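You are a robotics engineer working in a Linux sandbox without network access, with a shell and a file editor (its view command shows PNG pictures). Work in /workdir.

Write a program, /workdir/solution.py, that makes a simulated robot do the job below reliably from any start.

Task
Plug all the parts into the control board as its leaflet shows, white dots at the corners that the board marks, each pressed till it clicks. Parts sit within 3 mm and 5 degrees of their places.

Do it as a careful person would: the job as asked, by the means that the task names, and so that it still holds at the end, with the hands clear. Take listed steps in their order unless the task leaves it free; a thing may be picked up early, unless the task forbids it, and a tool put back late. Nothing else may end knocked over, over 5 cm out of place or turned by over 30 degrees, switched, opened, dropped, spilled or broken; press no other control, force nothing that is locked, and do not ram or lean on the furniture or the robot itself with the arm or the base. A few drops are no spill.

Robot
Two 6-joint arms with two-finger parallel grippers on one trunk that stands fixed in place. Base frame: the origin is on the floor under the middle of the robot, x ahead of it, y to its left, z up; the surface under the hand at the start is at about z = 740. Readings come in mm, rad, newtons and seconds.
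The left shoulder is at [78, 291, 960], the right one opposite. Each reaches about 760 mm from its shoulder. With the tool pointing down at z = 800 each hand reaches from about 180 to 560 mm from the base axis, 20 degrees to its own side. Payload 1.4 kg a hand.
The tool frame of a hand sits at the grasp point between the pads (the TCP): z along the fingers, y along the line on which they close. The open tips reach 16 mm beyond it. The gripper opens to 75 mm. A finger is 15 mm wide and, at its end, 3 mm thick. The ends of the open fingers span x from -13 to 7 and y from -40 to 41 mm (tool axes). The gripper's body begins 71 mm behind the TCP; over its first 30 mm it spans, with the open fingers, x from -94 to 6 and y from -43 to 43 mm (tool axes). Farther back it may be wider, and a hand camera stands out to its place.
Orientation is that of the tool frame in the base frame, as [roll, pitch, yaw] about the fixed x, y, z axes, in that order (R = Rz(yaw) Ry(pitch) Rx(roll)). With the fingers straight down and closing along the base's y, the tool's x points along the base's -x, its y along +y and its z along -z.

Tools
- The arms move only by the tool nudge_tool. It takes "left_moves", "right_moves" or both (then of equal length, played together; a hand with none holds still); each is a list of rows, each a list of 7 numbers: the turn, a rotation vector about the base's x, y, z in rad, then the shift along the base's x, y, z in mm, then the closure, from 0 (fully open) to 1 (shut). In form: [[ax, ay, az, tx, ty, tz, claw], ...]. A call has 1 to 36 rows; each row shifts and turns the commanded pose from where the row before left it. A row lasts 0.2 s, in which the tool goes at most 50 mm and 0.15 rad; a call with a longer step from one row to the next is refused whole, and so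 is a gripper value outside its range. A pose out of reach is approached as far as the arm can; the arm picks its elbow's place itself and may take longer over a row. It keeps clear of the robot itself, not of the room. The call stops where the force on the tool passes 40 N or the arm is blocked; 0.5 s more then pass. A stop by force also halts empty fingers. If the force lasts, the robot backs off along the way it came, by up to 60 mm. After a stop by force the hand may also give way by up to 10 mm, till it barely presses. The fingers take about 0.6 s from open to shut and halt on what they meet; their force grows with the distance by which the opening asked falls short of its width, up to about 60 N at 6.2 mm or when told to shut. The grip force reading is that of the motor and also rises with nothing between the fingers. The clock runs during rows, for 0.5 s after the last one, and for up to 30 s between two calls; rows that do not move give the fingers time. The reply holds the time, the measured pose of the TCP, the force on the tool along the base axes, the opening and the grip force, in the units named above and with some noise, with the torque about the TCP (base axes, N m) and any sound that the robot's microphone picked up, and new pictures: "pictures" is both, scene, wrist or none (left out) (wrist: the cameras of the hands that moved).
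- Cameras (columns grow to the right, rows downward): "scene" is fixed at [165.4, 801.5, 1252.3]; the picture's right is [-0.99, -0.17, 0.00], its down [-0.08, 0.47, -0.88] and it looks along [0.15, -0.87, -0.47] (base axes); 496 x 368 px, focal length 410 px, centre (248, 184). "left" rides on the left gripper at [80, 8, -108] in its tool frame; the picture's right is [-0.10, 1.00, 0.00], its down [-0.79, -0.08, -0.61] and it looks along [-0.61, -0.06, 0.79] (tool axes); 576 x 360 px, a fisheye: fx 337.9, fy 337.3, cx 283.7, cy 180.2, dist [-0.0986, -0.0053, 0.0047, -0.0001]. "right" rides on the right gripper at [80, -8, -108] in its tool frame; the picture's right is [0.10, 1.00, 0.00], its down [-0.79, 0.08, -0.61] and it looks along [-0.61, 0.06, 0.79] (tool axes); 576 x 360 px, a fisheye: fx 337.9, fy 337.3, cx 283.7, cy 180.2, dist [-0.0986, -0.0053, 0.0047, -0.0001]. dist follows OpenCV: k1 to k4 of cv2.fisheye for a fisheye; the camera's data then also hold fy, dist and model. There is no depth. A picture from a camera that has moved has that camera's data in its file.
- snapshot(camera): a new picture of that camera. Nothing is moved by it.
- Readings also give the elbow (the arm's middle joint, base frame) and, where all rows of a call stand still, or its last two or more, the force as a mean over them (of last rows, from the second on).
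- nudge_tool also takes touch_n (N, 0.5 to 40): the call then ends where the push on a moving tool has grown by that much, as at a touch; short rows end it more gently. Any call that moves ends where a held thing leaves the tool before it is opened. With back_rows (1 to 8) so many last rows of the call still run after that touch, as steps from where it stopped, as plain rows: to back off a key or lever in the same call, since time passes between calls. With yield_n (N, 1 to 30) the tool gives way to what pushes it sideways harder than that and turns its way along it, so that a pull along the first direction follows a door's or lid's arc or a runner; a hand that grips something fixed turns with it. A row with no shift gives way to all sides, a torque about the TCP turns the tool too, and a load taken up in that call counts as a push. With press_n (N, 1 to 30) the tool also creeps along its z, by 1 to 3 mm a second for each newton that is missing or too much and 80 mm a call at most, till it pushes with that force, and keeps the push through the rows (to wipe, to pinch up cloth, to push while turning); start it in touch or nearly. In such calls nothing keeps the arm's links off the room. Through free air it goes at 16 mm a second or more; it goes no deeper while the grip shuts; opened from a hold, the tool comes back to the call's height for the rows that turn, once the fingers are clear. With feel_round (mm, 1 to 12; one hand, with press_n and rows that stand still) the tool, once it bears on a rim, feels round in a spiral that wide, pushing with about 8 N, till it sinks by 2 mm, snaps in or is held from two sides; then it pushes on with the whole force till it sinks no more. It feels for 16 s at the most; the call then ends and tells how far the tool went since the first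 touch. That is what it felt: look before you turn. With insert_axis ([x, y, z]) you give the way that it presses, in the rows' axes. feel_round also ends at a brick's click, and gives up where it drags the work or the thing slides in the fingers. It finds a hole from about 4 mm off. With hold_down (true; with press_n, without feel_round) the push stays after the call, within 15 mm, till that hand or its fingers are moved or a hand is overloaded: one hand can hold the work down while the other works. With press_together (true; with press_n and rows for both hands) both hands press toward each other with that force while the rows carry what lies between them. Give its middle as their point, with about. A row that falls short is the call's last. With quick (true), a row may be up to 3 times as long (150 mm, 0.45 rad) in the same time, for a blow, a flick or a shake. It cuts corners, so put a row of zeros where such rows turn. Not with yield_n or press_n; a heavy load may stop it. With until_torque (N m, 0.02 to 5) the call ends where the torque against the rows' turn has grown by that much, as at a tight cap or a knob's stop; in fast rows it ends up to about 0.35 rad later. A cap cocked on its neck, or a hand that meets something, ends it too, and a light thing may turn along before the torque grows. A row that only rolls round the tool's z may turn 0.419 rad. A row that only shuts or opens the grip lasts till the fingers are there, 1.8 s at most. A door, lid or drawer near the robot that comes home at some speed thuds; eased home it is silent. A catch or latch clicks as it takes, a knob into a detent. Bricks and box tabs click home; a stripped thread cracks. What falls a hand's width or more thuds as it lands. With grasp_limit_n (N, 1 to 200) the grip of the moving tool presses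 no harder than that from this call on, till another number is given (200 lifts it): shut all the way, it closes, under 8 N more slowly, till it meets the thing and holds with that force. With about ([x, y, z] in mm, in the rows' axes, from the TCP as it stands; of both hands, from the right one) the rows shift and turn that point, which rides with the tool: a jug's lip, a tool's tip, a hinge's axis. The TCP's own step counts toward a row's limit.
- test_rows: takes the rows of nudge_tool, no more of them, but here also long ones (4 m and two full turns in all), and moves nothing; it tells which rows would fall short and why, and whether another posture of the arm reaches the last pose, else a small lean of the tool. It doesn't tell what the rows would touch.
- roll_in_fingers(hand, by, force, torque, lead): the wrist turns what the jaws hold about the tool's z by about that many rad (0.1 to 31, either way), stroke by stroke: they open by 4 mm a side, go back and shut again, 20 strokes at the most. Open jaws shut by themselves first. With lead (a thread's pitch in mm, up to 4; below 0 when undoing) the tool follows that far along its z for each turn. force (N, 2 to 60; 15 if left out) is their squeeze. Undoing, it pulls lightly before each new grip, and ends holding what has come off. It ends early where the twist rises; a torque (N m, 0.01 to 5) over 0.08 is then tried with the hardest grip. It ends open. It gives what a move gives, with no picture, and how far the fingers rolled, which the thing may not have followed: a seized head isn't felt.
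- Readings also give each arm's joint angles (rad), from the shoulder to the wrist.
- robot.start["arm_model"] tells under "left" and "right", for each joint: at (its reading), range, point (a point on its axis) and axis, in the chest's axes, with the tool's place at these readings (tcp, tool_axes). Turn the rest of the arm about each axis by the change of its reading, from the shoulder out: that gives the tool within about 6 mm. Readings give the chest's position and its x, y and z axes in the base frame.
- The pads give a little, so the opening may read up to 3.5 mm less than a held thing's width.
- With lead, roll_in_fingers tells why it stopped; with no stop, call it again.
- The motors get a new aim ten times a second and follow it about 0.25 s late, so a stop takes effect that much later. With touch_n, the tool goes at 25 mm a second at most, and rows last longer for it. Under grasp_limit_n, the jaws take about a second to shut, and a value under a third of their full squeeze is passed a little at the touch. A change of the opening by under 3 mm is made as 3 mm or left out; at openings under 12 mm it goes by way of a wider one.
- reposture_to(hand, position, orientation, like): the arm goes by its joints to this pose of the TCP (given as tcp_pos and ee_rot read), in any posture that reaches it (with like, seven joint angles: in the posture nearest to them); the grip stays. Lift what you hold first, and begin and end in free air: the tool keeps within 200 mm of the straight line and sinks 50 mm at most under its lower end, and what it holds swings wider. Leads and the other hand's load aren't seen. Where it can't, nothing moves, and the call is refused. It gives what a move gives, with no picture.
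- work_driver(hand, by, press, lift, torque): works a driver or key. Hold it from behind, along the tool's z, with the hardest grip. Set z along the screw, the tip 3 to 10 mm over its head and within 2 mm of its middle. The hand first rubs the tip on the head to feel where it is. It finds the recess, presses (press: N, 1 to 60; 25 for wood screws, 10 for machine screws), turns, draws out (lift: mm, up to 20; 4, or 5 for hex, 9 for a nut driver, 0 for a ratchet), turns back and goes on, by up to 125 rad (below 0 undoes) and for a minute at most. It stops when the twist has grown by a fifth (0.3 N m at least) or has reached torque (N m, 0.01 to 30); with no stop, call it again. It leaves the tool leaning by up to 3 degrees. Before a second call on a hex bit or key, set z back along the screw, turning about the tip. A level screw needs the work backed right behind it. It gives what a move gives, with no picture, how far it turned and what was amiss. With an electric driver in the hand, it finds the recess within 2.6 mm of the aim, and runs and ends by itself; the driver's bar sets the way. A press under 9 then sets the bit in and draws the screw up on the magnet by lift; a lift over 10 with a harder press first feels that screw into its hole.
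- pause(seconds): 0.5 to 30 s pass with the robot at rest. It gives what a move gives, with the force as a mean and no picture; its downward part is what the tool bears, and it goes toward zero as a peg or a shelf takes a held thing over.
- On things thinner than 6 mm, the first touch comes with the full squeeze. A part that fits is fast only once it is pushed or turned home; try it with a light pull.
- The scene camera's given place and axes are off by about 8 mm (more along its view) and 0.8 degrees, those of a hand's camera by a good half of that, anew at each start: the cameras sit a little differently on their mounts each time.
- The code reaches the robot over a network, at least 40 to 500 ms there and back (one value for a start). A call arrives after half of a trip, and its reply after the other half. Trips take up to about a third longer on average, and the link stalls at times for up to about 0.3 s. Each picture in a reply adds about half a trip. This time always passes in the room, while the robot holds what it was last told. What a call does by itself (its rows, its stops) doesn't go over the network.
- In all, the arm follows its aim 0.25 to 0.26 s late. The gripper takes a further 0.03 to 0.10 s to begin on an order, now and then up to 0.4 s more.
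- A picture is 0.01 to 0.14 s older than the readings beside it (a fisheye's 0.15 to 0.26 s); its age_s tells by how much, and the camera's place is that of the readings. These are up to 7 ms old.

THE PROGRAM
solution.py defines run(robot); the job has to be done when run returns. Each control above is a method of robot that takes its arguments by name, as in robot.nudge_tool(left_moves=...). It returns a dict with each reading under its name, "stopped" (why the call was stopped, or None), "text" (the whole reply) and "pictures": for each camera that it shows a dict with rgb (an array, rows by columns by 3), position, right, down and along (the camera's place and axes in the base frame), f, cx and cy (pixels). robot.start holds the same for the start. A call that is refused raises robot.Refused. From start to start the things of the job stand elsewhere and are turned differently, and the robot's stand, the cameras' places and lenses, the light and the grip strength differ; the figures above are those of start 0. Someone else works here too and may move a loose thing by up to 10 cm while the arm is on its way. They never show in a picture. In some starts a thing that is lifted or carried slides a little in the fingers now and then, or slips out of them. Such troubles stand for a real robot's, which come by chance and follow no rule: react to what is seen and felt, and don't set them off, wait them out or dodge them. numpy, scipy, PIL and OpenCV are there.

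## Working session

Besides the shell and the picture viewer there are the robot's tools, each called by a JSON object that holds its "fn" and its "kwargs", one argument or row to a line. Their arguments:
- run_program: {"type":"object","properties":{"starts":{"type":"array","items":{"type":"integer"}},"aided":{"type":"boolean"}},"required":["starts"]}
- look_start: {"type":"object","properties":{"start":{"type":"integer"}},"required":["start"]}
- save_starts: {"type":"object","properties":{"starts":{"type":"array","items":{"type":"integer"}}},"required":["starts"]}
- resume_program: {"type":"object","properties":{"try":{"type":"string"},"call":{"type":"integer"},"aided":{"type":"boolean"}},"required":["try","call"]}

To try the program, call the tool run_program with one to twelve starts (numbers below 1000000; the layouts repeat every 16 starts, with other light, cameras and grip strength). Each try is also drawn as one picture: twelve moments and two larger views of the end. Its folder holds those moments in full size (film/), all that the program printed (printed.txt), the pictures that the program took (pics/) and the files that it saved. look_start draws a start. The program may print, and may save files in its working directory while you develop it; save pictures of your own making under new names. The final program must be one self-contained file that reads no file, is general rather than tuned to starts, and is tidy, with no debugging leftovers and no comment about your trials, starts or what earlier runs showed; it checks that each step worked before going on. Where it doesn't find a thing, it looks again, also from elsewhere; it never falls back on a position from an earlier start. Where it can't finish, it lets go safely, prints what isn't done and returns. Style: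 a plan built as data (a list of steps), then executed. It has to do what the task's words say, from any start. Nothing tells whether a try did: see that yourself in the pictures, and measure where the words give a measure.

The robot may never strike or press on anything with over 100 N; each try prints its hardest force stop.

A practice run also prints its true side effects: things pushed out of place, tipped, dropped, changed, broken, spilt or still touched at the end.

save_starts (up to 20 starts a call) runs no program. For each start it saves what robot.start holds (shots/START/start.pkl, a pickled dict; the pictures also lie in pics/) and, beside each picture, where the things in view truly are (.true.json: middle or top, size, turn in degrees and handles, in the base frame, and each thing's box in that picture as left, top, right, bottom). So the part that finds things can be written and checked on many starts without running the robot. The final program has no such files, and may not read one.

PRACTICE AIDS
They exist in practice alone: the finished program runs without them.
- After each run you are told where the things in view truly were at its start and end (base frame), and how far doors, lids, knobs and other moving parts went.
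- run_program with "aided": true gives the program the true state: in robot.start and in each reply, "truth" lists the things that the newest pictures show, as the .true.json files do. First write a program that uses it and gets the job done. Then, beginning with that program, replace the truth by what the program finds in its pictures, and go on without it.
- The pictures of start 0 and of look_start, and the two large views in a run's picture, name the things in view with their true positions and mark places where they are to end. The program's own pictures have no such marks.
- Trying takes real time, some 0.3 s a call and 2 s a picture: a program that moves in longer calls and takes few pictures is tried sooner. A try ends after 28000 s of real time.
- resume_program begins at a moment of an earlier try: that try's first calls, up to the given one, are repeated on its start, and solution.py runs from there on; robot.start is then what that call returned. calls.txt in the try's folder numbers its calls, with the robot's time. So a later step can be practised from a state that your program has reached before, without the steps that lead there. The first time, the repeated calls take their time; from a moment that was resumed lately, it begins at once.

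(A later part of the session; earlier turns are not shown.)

```bash
cd /workdir; cat src/h_plan.py; cat src/c_model.py
```

```text
# ---------------------------------------------------------------- what the hand must keep clear of

CLUTTER = Shape([("void", (-183, 102), (327, 560), (TABLE, 24)), cylinder("void", -120, 385, 52, 0, 42),
                 cylinder("void", -20, 390, 28, 0, 68), cylinder("void", -20, 490, 48, 0, 120),
                 cylinder("void", -125, 485, 28, 0, 78), ("void", (-160, 95), (-560, -338), (TABLE, 35)),
                 ("void", (150, 330), (-560, -318), (TABLE, 60)), ("void", (175, 330), (335, 560), (TABLE, 50))])
TRUNK = Shape([("void", (-200, 164), (-470, 470), (0, 856)), cylinder("void", 60, 300, 110, 0, 1000),
               cylinder("void", 60, -300, 110, 0, 1000)])


def leaflet(loose):
    """Steps that enclose the leaning leaflet wherever it stands; it is behind every loose part."""
    solids = []
    for y in range(-260, 330, 30):
        foot = max([175] + [x + 28 for x, beside, _ in loose if abs(beside - y - 15) < 65])
        solids += [("void", (foot + z / 2, 400), (y, y + 30), (0, z + 20)) for z in range(0, 260, 20)]
    return Shape(solids)


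def hand_points():
    """Rows of x, y, z in the tool frame, the shares of the shut and open gap to add to y, and 1 if far from the tips."""
    rows = []
    for z in (*np.arange(FINGER_TIP, -14, -3.5), *np.arange(-18, -60, -6)):
        edge, pad, back = (np.interp(-z, -FINGER_SECTIONS[:, 0], column) for column in FINGER_SECTIONS.T[1:])
        for x, sign in itertools.product(np.linspace(FINGER_FRONT, edge, 4 if z == FINGER_TIP else 2), (0.5, -0.5)):
            rows += [(x, 2 * sign * back, z, 0, sign, z < -37), (x, sign, z, sign, 0, z < -37)]
    body = [(x, y, z) for x in (-94, 7) for y in range(-44, 45, 11) for z in (-62, -85)]
    camera = [(x, y, z) for y in (-18, 0, 18)
              for x, z in ((76, -107), (90, -96), (105, -112), (102, -124), (81, -140), (50, -115), (20, -120))]
    wrist = [(86 * np.cos(angle) - 44, 86 * np.sin(angle), -155) for angle in np.arange(-150, 151, 30) * DEG + np.pi]
    return np.array(rows + [(*point, 0, 0, 1) for point in body + camera + wrist], np.float32)


HAND = hand_points()
FAR = HAND[:, 5] > 0


def hand_at(tools, shut, opened):
    """The hand's points for a stack of tool poses and gaps, as x, y and z arrays."""
    tools = np.asarray(tools, np.float32)
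    spread = np.float32(np.multiply.outer(shut, HAND[:, 3]) + np.multiply.outer(opened, HAND[:, 4]))
    return np.moveaxis(tools[:, :3, :3] @ HAND[:, :3].T + tools[:, :3, 3:] + tools[:, :3, 1:2] * spread[..., None, :], 1, 0)


def height_risk(tight, wide):
    """The cost of the hand's points being so high over the tight and the wide height maps."""
    terms = ((tight[:, ~FAR], (0.4, 2.5), 1.0, np.inf), (wide[:, ~FAR], (-3, 1.5), 1.0, 1.0),
             (tight[:, FAR], (2, 10), 1.5, np.inf), (wide[:, FAR], (-5, 6), 1.0, 1.0))
    return sum(np.interp(heights.min(1), span, (cost, 0), left=beyond) for heights, span, cost, beyond in terms)


class Terrain:
    """Height maps in tenths of a mm, grown sideways by a tight and a wide margin, for the tips and for the rest."""

    MARGINS, LOW, SIZE = (1.5, 4, 5, 12), np.array([-520, -620]), (940, 1240)

    def __init__(self, bodies):
        self.maps = np.full((len(self.MARGINS), *self.SIZE), TABLE * 10, np.int16)
        solids = [points for shape, frame in bodies for points in carry(frame, shape.lattice)]
        for points in sorted(solids, key=lambda points: points[:, 2].max()):
            outline = cv2.convexHull(np.int32((points[:, :2] - self.LOW)[:, ::-1] * 16).copy())
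            for heights, margin in zip(self.maps, self.MARGINS):
                cv2.fillConvexPoly(heights, outline, int(points[:, 2].max() * 10), shift=4)
                cv2.polylines(heights, [outline], True, int(points[:, 2].max() * 10), int(2 * margin) - 1, shift=4)

    def height(self, level, x, y):
        row, column = (np.clip(k - (low - 0.5), 0, size - 1).astype(np.int32)
                       for k, low, size in zip((x, y), np.float32(self.LOW), self.SIZE))
        return self.maps.ravel()[(level * self.SIZE[0] + row) * self.SIZE[1] + column] * np.float32(0.1)

    def risk(self, tools, shut, opened):
        x, y, z = hand_at(tools, shut, opened)
        return height_risk(z - self.height(2 * FAR, x, y), z - self.height(2 * FAR + 1, x, y))

    def headroom(self, tools, gap, load):
        """For each pose, the least height over the widest map of the hand and of the points that it holds."""
        x, y, z = np.concatenate([hand_at(tools, gap, gap),
                                  np.moveaxis(tools[:, :3, :3] @ load.T + tools[:, :3, 3:], 1, 0)], -1)
        return (z - self.height(3, x, y)).min(1)

    def free_spots(self, radius, count):
        """Level places on the mat with so much room round them, spread out and chiefly near the robot."""
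        busy = np.uint8(np.abs(self.maps[0]) > 5)
        room = cv2.distanceTransform(1 - busy, cv2.DIST_L2, 3)[::5, ::5]
        places = np.argwhere(room > radius) * 5 + self.LOW
        merit = np.minimum(room[room > radius], radius + 25) - 0.05 * np.abs(places - (-120, 0)) @ (2, 1)
        merit[(np.abs(places - (-10, 0)) > (145, 275)).any(1)] = -np.inf
        spots = []
        while len(spots) < count and len(merit) and merit.max() > -np.inf:
            spots.append(places[merit.argmax()])
            merit[np.linalg.norm(places - spots[-1], axis=1) < 45] = -np.inf
        return spots


# ---------------------------------------------------------------- ways to hold a part

Grasps = namedtuple("Grasps", "tool width opening cost lever")
FINGER_SLOPE = np.array([-29.1, 22.7]) / np.hypot(29.1, 22.7)


def grasps_across(kind, axis):
    """For each direction of the fingers, all sound grasps that close along one axis of the part."""
    across = np.delete(np.eye(3), axis, 0)
    cells = np.stack(np.meshgrid(*[np.arange(low + 0.5, high) for low, high in
                                   zip(across @ kind.low, across @ kind.high)]), -1).reshape(-1, 2) @ across
    inside = np.delete((cells[:, None] >= kind.shape.low) & (cells[:, None] <= kind.shape.high), axis, 2).all(2)
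    cells, inside = cells[inside.any(1)], inside[inside.any(1)]
    faces = [np.where(inside, ends[:, axis], -99).max(1).astype(np.float32)
             for ends in (kind.shape.high, -kind.shape.low)]
    offsets = np.stack(np.meshgrid(np.arange(-9, 13.6, 1.5), np.arange(-15, 9.1, 1.5)), -1).reshape(-1, 2)
    for sign, angle in itertools.product((1, -1), np.arange(0, 360, 5) * DEG):
        closing, along = sign * np.eye(3)[axis], np.array([np.cos(angle), np.sin(angle)]) @ across
        axes = np.stack([np.cross(closing, along), closing, along], 1)
        origins = kind.middle + (offsets - (0, 4)) @ axes[:, ::2].T
        x, z = (np.float32(cells @ axes[:, k] - (origins @ axes[:, k])[:, None]) for k in (0, 2))
        outside = np.maximum(np.maximum(x - FINGER_FRONT, z - FINGER_TIP),
                             (x + 5.3) * np.float32(FINGER_SLOPE[0]) + (z - FINGER_TIP) * np.float32(FINGER_SLOPE[1]))
        ends = [np.where(outside < 2.2, face, -99).max(1) for face in faces]
        contact = (outside < -0.3) & (faces[0] > ends[0][:, None] - 1.1) & (faces[1] > ends[1][:, None] - 1.1)
        area = contact.sum(1)
        sound = area > 24
        if not sound.any():
            continue
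        centres = contact[sound] @ cells / area[sound, None]
        tools = np.tile(pose(axes), (sound.sum(), 1, 1))
        tools[:, :3, 3] = origins[sound]
        tools[:, axis, 3] = centres[:, axis] = (ends[0] - ends[1])[sound] / 2
        opening = 2 * np.maximum(kind.high[axis] - tools[:, axis, 3], tools[:, axis, 3] - kind.low[axis]) + 9
        cost = 45 / area[sound] + 0.04 * np.linalg.norm(centres - kind.middle, axis=1) + 0.6 * (axis == 2)
        yield Grasps(tools, (ends[0] + ends[1])[sound], opening, cost, np.linalg.norm(centres[:, :2], axis=1))


@functools.cache
def grasps_for(kind, lean):
    """Of each direction, the grasps that are best while the tips stay over one or two floors of the part.

    lean is empty or, for a part that leans on something, the row of its pose that gives heights.
    """
    floors = [(rest[2, :3], (kind.corners @ rest[2, :3]).min() + step) for rest in RESTS.values() for step in (0, RIM + 0.5)]
    floors += [(np.array(lean[:3]), level - lean[3]) for level in (TABLE, TABLE / 2, 0, RIM / 2, RIM) if lean]
    chosen = []
    for axis in range(3):
        for grasps in grasps_across(kind, axis):
            tips = grasps.tool[:, :3, :3] @ np.array([(FINGER_FRONT, 0, FINGER_TIP), (-5.3, 0, FINGER_TIP)]).T
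            tips += grasps.tool[:, :3, 3:]
            risks = [np.interp((up @ tips).min(1) - level, (0.4, 2.5), (1, 0), left=np.inf) for up, level in floors
                     if up @ grasps.tool[0, :3, 2] < -0.5]
            totals = [grasps.cost + a + b for a, b in itertools.combinations_with_replacement(risks, 2)]
            best = sorted({total.argmin() for total in totals if total.min() < np.inf})
            chosen.append([column[best] for column in grasps])
    return Grasps(*map(np.concatenate, zip(*chosen)))


# ---------------------------------------------------------------- planning the way of one part

Transfer = namedtuple("Transfer", "hand grasp skew target final cost pick_cost")
HOVER = 35.0
REGRASP = 3.0
AWKWARD = 2.0
FIRM = 23
SKEWS = (0, 8, -8, 16, -16, 24, -24, 32, -32, 40, -40)


def joint_cost(hand, tools):
    joints = hand.calibration.true_joints(tools) - hand.calibration.state[Calibration.OFFSET]
    return (np.interp(slack(joints), (0.05, 0.2), (1, 0), left=np.inf)
            + np.interp(joints[..., 2], (0.45, STRETCHED, 0.9), (4, 0.8, 0)))


def command_cost(hand, tools, gaps, points, force):
    """The cost of the commands that press with the force at these poses, by how near to being refused they come."""
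    joints = hand.calibration.true_joints(tools)
    joints += (deflection(hand.side, joints, points, force) if force else 0) - hand.calibration.state[Calibration.OFFSET]
    x, _, z = hand_at(chain(hand.side, joints)[-1], gaps, gaps)
    room = np.maximum(x - TRUNK.high[0, 0], z - TRUNK.high[0, 2] - 15)[:, HAND[:, 2] > -150].min(1)
    return np.interp(room, (3, 13), (1, 0), left=np.inf) + np.where(slack(joints) > 0.03, 0, np.inf)


class Route:
    """Finds the cheapest chain of grasps and stops on the mat that takes a part to its socket."""

    def __init__(self, part, hands, terrain):
        self.kind, self.frame, self.hands, self.terrain = part.kind, part.frame, hands, terrain
        self.leaning = laid_flat(part.kind, part.frame) is None
        self.grasps = grasps_for(part.kind, tuple(part.frame[2].round(2)) * self.leaning)

    def reach(self, frames):
        """Rough costs of holding a part at poses with a common up side: a row each, by hand and grasp."""
        grasps, costs = self.grasps, np.full((len(frames), len(self.hands), len(self.grasps.cost)), np.inf, np.float32)
        tools = frames[0] @ grasps.tool
        steep = np.flatnonzero((tools[:, 2, 2] < -0.5) & (np.abs(tools[:, 2, 1]) < 0.65))
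        if len(frames) > 1:
            heights = hand_at(tools[steep], grasps.width[steep], grasps.opening[steep])[2]
            risks = height_risk(heights, heights)
            steep, risks = steep[risks < np.inf], risks[risks < np.inf]
        for k, hand in enumerate(self.hands):
            for first in range(0, len(frames), 12):
                costs[first:first + 12, k, steep] = (joint_cost(hand, frames[first:first + 12, None] @ grasps.tool[steep])
                                                     + (risks if len(frames) > 1 else 0))
        return costs.reshape(len(frames), -1)

    def holds(self, frame, opening, force=0):
        """Exact costs of holding a part at one pose and pressing it down with the force, by hand and grasp."""
        costs = self.reach(frame[None]).reshape(len(self.hands), -1)
        usable = np.flatnonzero(costs.min(0) < np.inf)
        tools = frame @ self.grasps.tool[usable]
        costs[:, usable] += self.terrain.risk(tools, self.grasps.width[usable], opening[usable])
        for row, hand in zip(costs, self.hands):
            usable = np.flatnonzero(row < np.inf)
            tools, plugs = frame @ self.grasps.tool[usable], np.linalg.inv(self.grasps.tool[usable])[:, :3, 3]
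            row[usable] += (0.3 * joint_cost(hand, shift(z=HOVER) @ tools)
                            + command_cost(hand, tools, opening[usable], plugs, force))
        return costs.ravel()

    def stops(self, faces):
        """Poses in which the part can be put down on the mat, what each costs, and their rough costs of holding.

        A part that leans may also be put down as it is, to tip onto a face by itself.
        """
        kind, poses, costs, table = self.kind, [], [], []
        spots = self.terrain.free_spots(np.linalg.norm(kind.high - kind.low) / 2 + 3, 12)
        lean = pose(self.frame[:3, :3])
        for rest in [RESTS[face] for face in faces] + [lean] * self.leaning if spots else ():
            frames = np.array([kind.resting(spin("z", yaw) @ rest, *spot, 0) for spot in spots for yaw in range(0, 360, 15)])
            base = carry(frames[0], kind.points)
            base = base[base[:, 2] < 1.2]
            stance = min(cv2.minAreaRect(np.float32(base[:, :2]))[1]) + 2.6
            wobble = 2.5 if rest is lean else 4 * np.clip(kind.centre(frames[0])[2] / stance - 1, 0, 2) ** 2
            poses += list(frames)
            costs += [REGRASP + wobble] * len(frames)
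            table.append(self.reach(frames))
        return poses, np.float32(costs), np.concatenate(table) if table else np.zeros((0, 0), np.float32)

    def picks(self):
        """By hand and grasp: the cost of picking the part up, the turn that the fingers give it, and their opening.

        They turn it only where no grasp as it lies is an easy one.
        """
        costs, openings = [], []
        for skew in SKEWS:
            turned = skewed(self.kind, self.frame, skew)
            tools = turned @ self.grasps.tool
            across = ((carry(self.frame, self.kind.corners) - tools[:, None, :3, 3]) @ tools[:, :3, 1:2])[..., 0]
            openings.append(np.maximum(2 * np.abs(across).max(1) + 7, self.grasps.opening))
            costs.append(self.holds(turned, openings[-1]) + (1.5 + abs(skew) / 10) * (skew != 0))
            if np.min(costs) < 1.5:
                break
        best, each = np.argmin(costs, 0), np.arange(len(costs[0]))
        return np.min(costs, 0), np.array(SKEWS)[best], np.tile(openings, len(self.hands))[best, each]

    def first_transfer(self, picks, goals, flops, direct):
        """The first transfer of the best chain from one of the picks to one of the goals, or None.

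        Grasps like those of the transfers that flopped cost more. Unless it may be direct, the chain has a stop.
        """
        grasps, count = self.grasps, len(self.grasps.cost)
        own = np.float32([grasps.cost + sum(2.0 * (flop.hand is hand) * (grasps.tool[:, :3, 2] @ flop.grasp.tool[:3, 2] > 0.96)
                                            * (grasps.tool[:, :3, 1] @ flop.grasp.tool[:3, 1] > 0.9) for flop in flops)
                          for hand in self.hands]).ravel()
        start, skews, openings = picks
        pressing = 0.12 * grasps.lever + 1.2 * (1 + grasps.tool[:, 2, 2]) + grasps.cost
        endings = np.array([self.holds(goal, grasps.width + 4, FIRM) for goal in goals]) + np.tile(pressing, len(self.hands))
        finish = np.float32(endings.min(0) + own)
        best = (start + finish).argmin()
        total, target = start[best] + finish[best] if direct else np.inf, None
        for faces in (("upright", "back"), ("upright", "back", "front", "left", "right")):
            if total > (finish.min() + start.min() + REGRASP + 0.5 if len(faces) == 2 else 22):
                total, best, target = min((total, best, target), self.with_stops(start, finish, own, faces),
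                                          key=lambda option: option[0])
        if total == np.inf:
            return None
        grasp = Grasps(*(column[best % count] for column in grasps))._replace(opening=openings[best])
        return Transfer(self.hands[best // count], grasp, skews[best],
                        goals[endings[:, best].argmin()] if target is None else target, target is None, total, start[best])

    def with_stops(self, start, finish, own, faces):
        """Cost, first grasp and first stop of the best chain with up to three stops."""
        poses, costs, table = self.stops(faces)
        used = np.flatnonzero(table.min(0, initial=np.inf) < np.inf)
        table, exact = table[:, used], set()
        while len(used):
            chains, holding = [], finish[used]
            for _ in range(3):
                onward = table + holding
                regrasps = onward.argmin(1)
                placing = table + (onward.min(1) + costs)[:, None]
                chains.append((regrasps, placing.argmin(0), placing.min(0) + own[used]))
                holding = chains[-1][2]
            totals = start[used] + [chain[2] for chain in chains]
            depth, first = np.unravel_index(totals.argmin(), totals.shape)
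            if totals.min() == np.inf:
                break
            stops, grasp = [], first
            for regrasps, places, _ in chains[depth::-1]:
                stops.append(places[grasp])
                grasp = regrasps[stops[-1]]
            if exact.issuperset(stops):
                return totals.min(), used[first], poses[stops[0]]
            for stop in {near for stop in stops for near in range(stop // 6 * 6, stop // 6 * 6 + 6)} - exact:
                table[stop] = self.holds(poses[stop], self.grasps.opening)[used]
                exact.add(stop)
        return np.inf, 0, None


# ---------------------------------------------------------------- raking in a part that lies too far out

Stroke = namedtuple("Stroke", "hand tool way cost")
RAKE = np.array([-2, 0, FINGER_TIP])
RAKINGS = np.array(list(itertools.product(range(-30, 31, 15), range(20, 56, 5), (-90, -60, 0, 60, 90))))
RAKING_POSES = np.array([attitude(yaw, pitch) @ spin("z", roll) @ shift(*-RAKE) for yaw, pitch, roll in RAKINGS])


def distance_out(hand, places):
    return np.linalg.norm((places - hand.calibration.shoulder())[..., :2], axis=-1)


def strokes(hands, terrain, points):
    """Strokes of the shut fingers that draw a thing with these surface points nearer, by its far upper edge.

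    A thing behind the mat does not climb it, but is squared up against its edge.
    """
    lengths, centre, shut = np.arange(5, 61, 5), points.mean(0), np.zeros(len(RAKINGS))
    for bearing in range(-100, 101, 10):
        outward = spin("z", bearing)[:3, 0]
        x, y, _ = np.moveaxis(points - lengths[:, None, None] * outward, -1, 0)
        centres = centre - lengths[:, None] * outward
        gains = np.subtract(*(np.min([distance_out(hand, places) for hand in hands], 0) for places in (centre, centres)))
        level = ground_height(*centres.T[:2]) <= ground_height(*centre[:2])
        free = np.logical_and.accumulate((terrain.height(0, x, y) < 1).all(1) & level) & (gains > 8)
        if not free.any():
            continue
        merits = np.where(free, gains / 10 - 3 * (np.abs(terrain.height(3, x, y)) > 1).mean(1), -np.inf)
        way = -lengths[merits.argmax()] * outward
        depth, height = (points - centre) @ outward, points[:, 2]
        edge = (depth + 1.5 * height).argmax()
        place = centre + (depth[edge] + 8) * outward
        place[2] = max(height[edge] - 6, ground_height(*place[:2]) + 4.5)
        tools = shift(*place) @ spin("z", bearing) @ RAKING_POSES
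        ends = [shift(*way * share) @ tools for share in (0, 0.5, 1)]
        risks = np.max([terrain.risk(end, shut, shut) for end in ends], 0)
        for hand in hands:
            costs = (2 * risks + joint_cost(hand, ends[0]) + joint_cost(hand, ends[2]) - merits.max()
                     + np.abs(RAKINGS[:, 0]) / 30 + 0.5 * (1 - np.abs(RAKINGS[:, 2]) / 90))
            if costs.min() < np.inf:
                yield Stroke(hand, tools[costs.argmin()], way, costs.min())


PALETTE = dict(void=(120, 120, 120), table=(200, 188, 172), cutting=(61, 95, 76), mat=(82, 110, 145),
               wood=(185, 130, 75), plate=(69, 70, 74), pcb=(49, 101, 70), black=(52, 51, 53),
               white=(230, 230, 230), print=(150, 172, 150), green=(60, 155, 81), orange=(238, 133, 50),
               grey=(112, 113, 117), metal=(170, 170, 170), yellow=(235, 195, 50), red=(215, 53, 46),
               blue=(32, 72, 165), azure=(56, 90, 168), navy=(60, 66, 78))
MATERIALS = list(PALETTE)
COLOURS = np.array(list(PALETTE.values()), float)

# ---------------------------------------------------------------- the bench

TABLE, BOARD_TOP, RIM = -8.0, 17.6, 8.0
MAT = (-180.4, 159.5), (-299.5, 301)
Socket = namedtuple("Socket", "x y size_x size_y material dotted print_width")
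SOCKETS = {
    "CPU": Socket(-44, -36, 18.2, 44.2, "black", True, 11),
    "DRV A": Socket(4, 16, 16.2, 22.3, "black", True, 17),
    "DRV B": Socket(4, -20, 16.2, 22.3, "black", True, 17),
    "5 V": Socket(4, -56, 21.1, 15.1, "black", True, 8),
    "RX": Socket(4, -90, 13.2, 21.1, "black", True, 7.5),
    "K1": Socket(4, 88, 13.2, 20.4, "black", False, 7),
    "K2": Socket(4, 52, 13.2, 20.4, "black", False, 7),
    "SENSORS": Socket(46, -70, 9.5, 32.1, "grey", True, 24),
    "POWER": Socket(46, -8, 9.5, 24.4, "orange", True, 20),
    "MOTOR B": Socket(46, 46, 9.5, 17.0, "green", True, 22),
    "MOTOR A": Socket(46, 88, 9.5, 17.0, "green", True, 22),
    "50 A": Socket(-44, 12, 4.7, 26.6, "white", False, 11),
    "40 A": Socket(-44, 50, 4.7, 26.6, "white", False, 11),
    "30 A": Socket(-44, 88, 4.7, 26.6, "white", False, 11),
}
SHAFT = (-44, -88)
HOLDERS = [(110, 216, 18.2, 44.6), (45, 165.7, 15.3, 21.6), (45, 246, 13.4, 21.3), (-25.2, 165.7, 16.4, 22.5),
           (-25.2, 246, 16.4, 22.5), (-95.3, 165.7, 20.6, 13.4), (-95.3, 246, 13.5, 20.4),
           (110, -209.3, 9, 31.5), (40, -169.6, 9, 16.3), (40, -249.3, 9, 16.3), (-27.6, -169.6, 9, 23.8),
           (-94.6, -174.7, 4.5, 26.6), (-94.6, -254.4, 4.5, 26.6), (-150, -174.7, 4.5, 26.6)]


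def board_solids():
    solids = [box("plate", 0, 0, 152, 232, 0, 7.8), box("black", 0, 0, 132, 212, 7.8, BOARD_TOP - 2),
              box("pcb", 0, 0, 140, 220, BOARD_TOP - 2, BOARD_TOP),
              box("print", 63, 20, 3.5, 61, BOARD_TOP, BOARD_TOP + 0.05),
              box("metal", *SHAFT, 12.7, 12.7, BOARD_TOP, BOARD_TOP + 7),
              cylinder("metal", *SHAFT, 5.8, BOARD_TOP, BOARD_TOP + 22)]
    for s in SOCKETS.values():
        solids += walls(s.material, s.x, s.y, s.size_x, s.size_y, 2, BOARD_TOP, BOARD_TOP + RIM)
        solids.append(box("print", s.x - s.size_x / 2 - 5.7, s.y, 3.8, s.print_width, BOARD_TOP, BOARD_TOP + 0.05))
        if s.dotted:
            solids.append(cylinder("white", s.x - s.size_x / 2 - 3.7, s.y + s.size_y / 2 + 4.2, 5,
                                   BOARD_TOP, BOARD_TOP + 0.1))
    return solids


BOARD = Shape(board_solids())
BENCH = Shape([("table", (-217, 330), (-560, 560), (-38, TABLE - 0.6)),
               ("cutting", (-200.6, 169.8), (-308.6, 310), (TABLE - 0.6, TABLE + 0.4)),
               ("wood", *MAT, (TABLE, -1.6)), ("mat", (-178.5, 157.7), (-297, 298.5), (-1.6, 0))]
              + [wall for holder in HOLDERS for wall in walls("black", *holder, 7, 0, 7.9)])

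# Where a part sits on the board, and how far above that it first touches.
Seat = namedtuple("Seat", "frame mouth")
SEATS = {label: Seat(shift(s.x, s.y, BOARD_TOP), RIM) for label, s in SOCKETS.items()}
SEATS["shaft"] = Seat(shift(*SHAFT, BOARD_TOP + 11.5), 10.5)


# ---------------------------------------------------------------- the parts
# A part's frame has its origin under the middle of its plug, and the bench's axes once it is plugged in.

def dot(x, y, height):
    return cylinder("white", x, y, 4.2, height, height + 0.3)


def fuse(colour):
    return [box("metal", 0, 0, 3.5, 25.4, 0, 10.7), box(colour, 0, 0, 3.7, 7.6, 0.8, 10.7),
            box(colour, 0, 0, 8.9, 29, 10.7, 30), box("metal", 0, 0, 4.6, 7, 30, 30.05)]


def terminal(colour, ways):
    length, places = 7.62 * ways, 7.62 * (np.arange(ways) - (ways - 1) / 2)
    return ([box(colour, 0, 0, 8, length, 0, 8.3), box(colour, 2.9, 0, 15, length, 8.3, 22.2),
             dot(-1, length / 2 - 2.4, 22.2)]
            + [box("black", 10.4, y, 0.2, 3.6, 11.7, 16.1) for y in places]
            + [cylinder("metal", 5.5, y, 4.2, 22.2, 22.3) for y in places])


PART_SOLIDS = {
    "processor": [box("black", 0, 0, 17, 43, 0, 13.6), box("azure", 0, 0, 19, 45, 13.6, 15.2),
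                  box("metal", 0, 18.3, 8.8, 8, 15.2, 18.8), box("black", 0, -4.9, 8.4, 8.4, 15.2, 16.2),
                  box("wood", 0, -15.8, 3.2, 3.9, 15.2, 16.8), box("metal", 2.5, 5.7, 3, 4.4, 15.2, 16.4),
                  dot(-4.4, 11.5, 15.2)],
    "driver": [box("black", 0, 0, 15, 21, 0, 8.5), box("red", 0, 0, 17, 23, 8.5, 10.1),
               box("blue", 0, -3.1, 13.5, 14.3, 10.1, 12.1), box("black", 3.6, 8, 5, 5, 10.1, 13.6),
               cylinder("wood", 3.6, 8, 2.8, 13.6, 13.9), dot(-4.6, 8, 10.1)]
              + [box("blue", 0, -3.1 + 3.3 * fin, 13.5, 1.1, 12.1, 22) for fin in range(-2, 3)],
    "regulator": [box("black", 0, 0, 20, 14, 0, 8.4), box("pcb", 0, 0, 22, 16, 8.4, 10),
                  box("grey", 4.6, 0, 11.5, 11.5, 10, 18), cylinder("metal", -6.2, -3, 7.5, 10, 19),
                  dot(-6.1, 4.9, 10)],
    "receiver": [box("black", 0, 0, 12, 20, 0, 8.3), box("navy", 0, 0, 30, 20, 8.3, 20),
                 box("yellow", 4.3, 0, 17.8, 16.9, 20, 20.1), dot(-12.1, 7.5, 20)],
    "relay": [box("black", 0, 0, 12, 19, 0, 8.6), box("yellow", 0, 0, 15.6, 22.7, 8.6, 30.7)],
    "grey terminal": terminal("grey", 4), "orange terminal": terminal("orange", 3),
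    "green terminal": terminal("green", 2),
    "red fuse": fuse("red"), "orange fuse": fuse("orange"), "green fuse": fuse("green"),
    "knob": [cylinder("black", 0, 0, 20, 0, 16), cylinder("metal", 0, 0, 15, 16, 16.3)],
}

# Each part and its socket, in the leaflet's order.
LEAFLET = [("processor", "CPU"), ("driver", "DRV A"), ("driver", "DRV B"), ("regulator", "5 V"), ("receiver", "RX"),
           ("relay", "K1"), ("relay", "K2"), ("grey terminal", "SENSORS"), ("orange terminal", "POWER"),
           ("green terminal", "MOTOR A"), ("green terminal", "MOTOR B"), ("red fuse", "50 A"),
           ("orange fuse", "40 A"), ("green fuse", "30 A"), ("knob", "shaft")]
```

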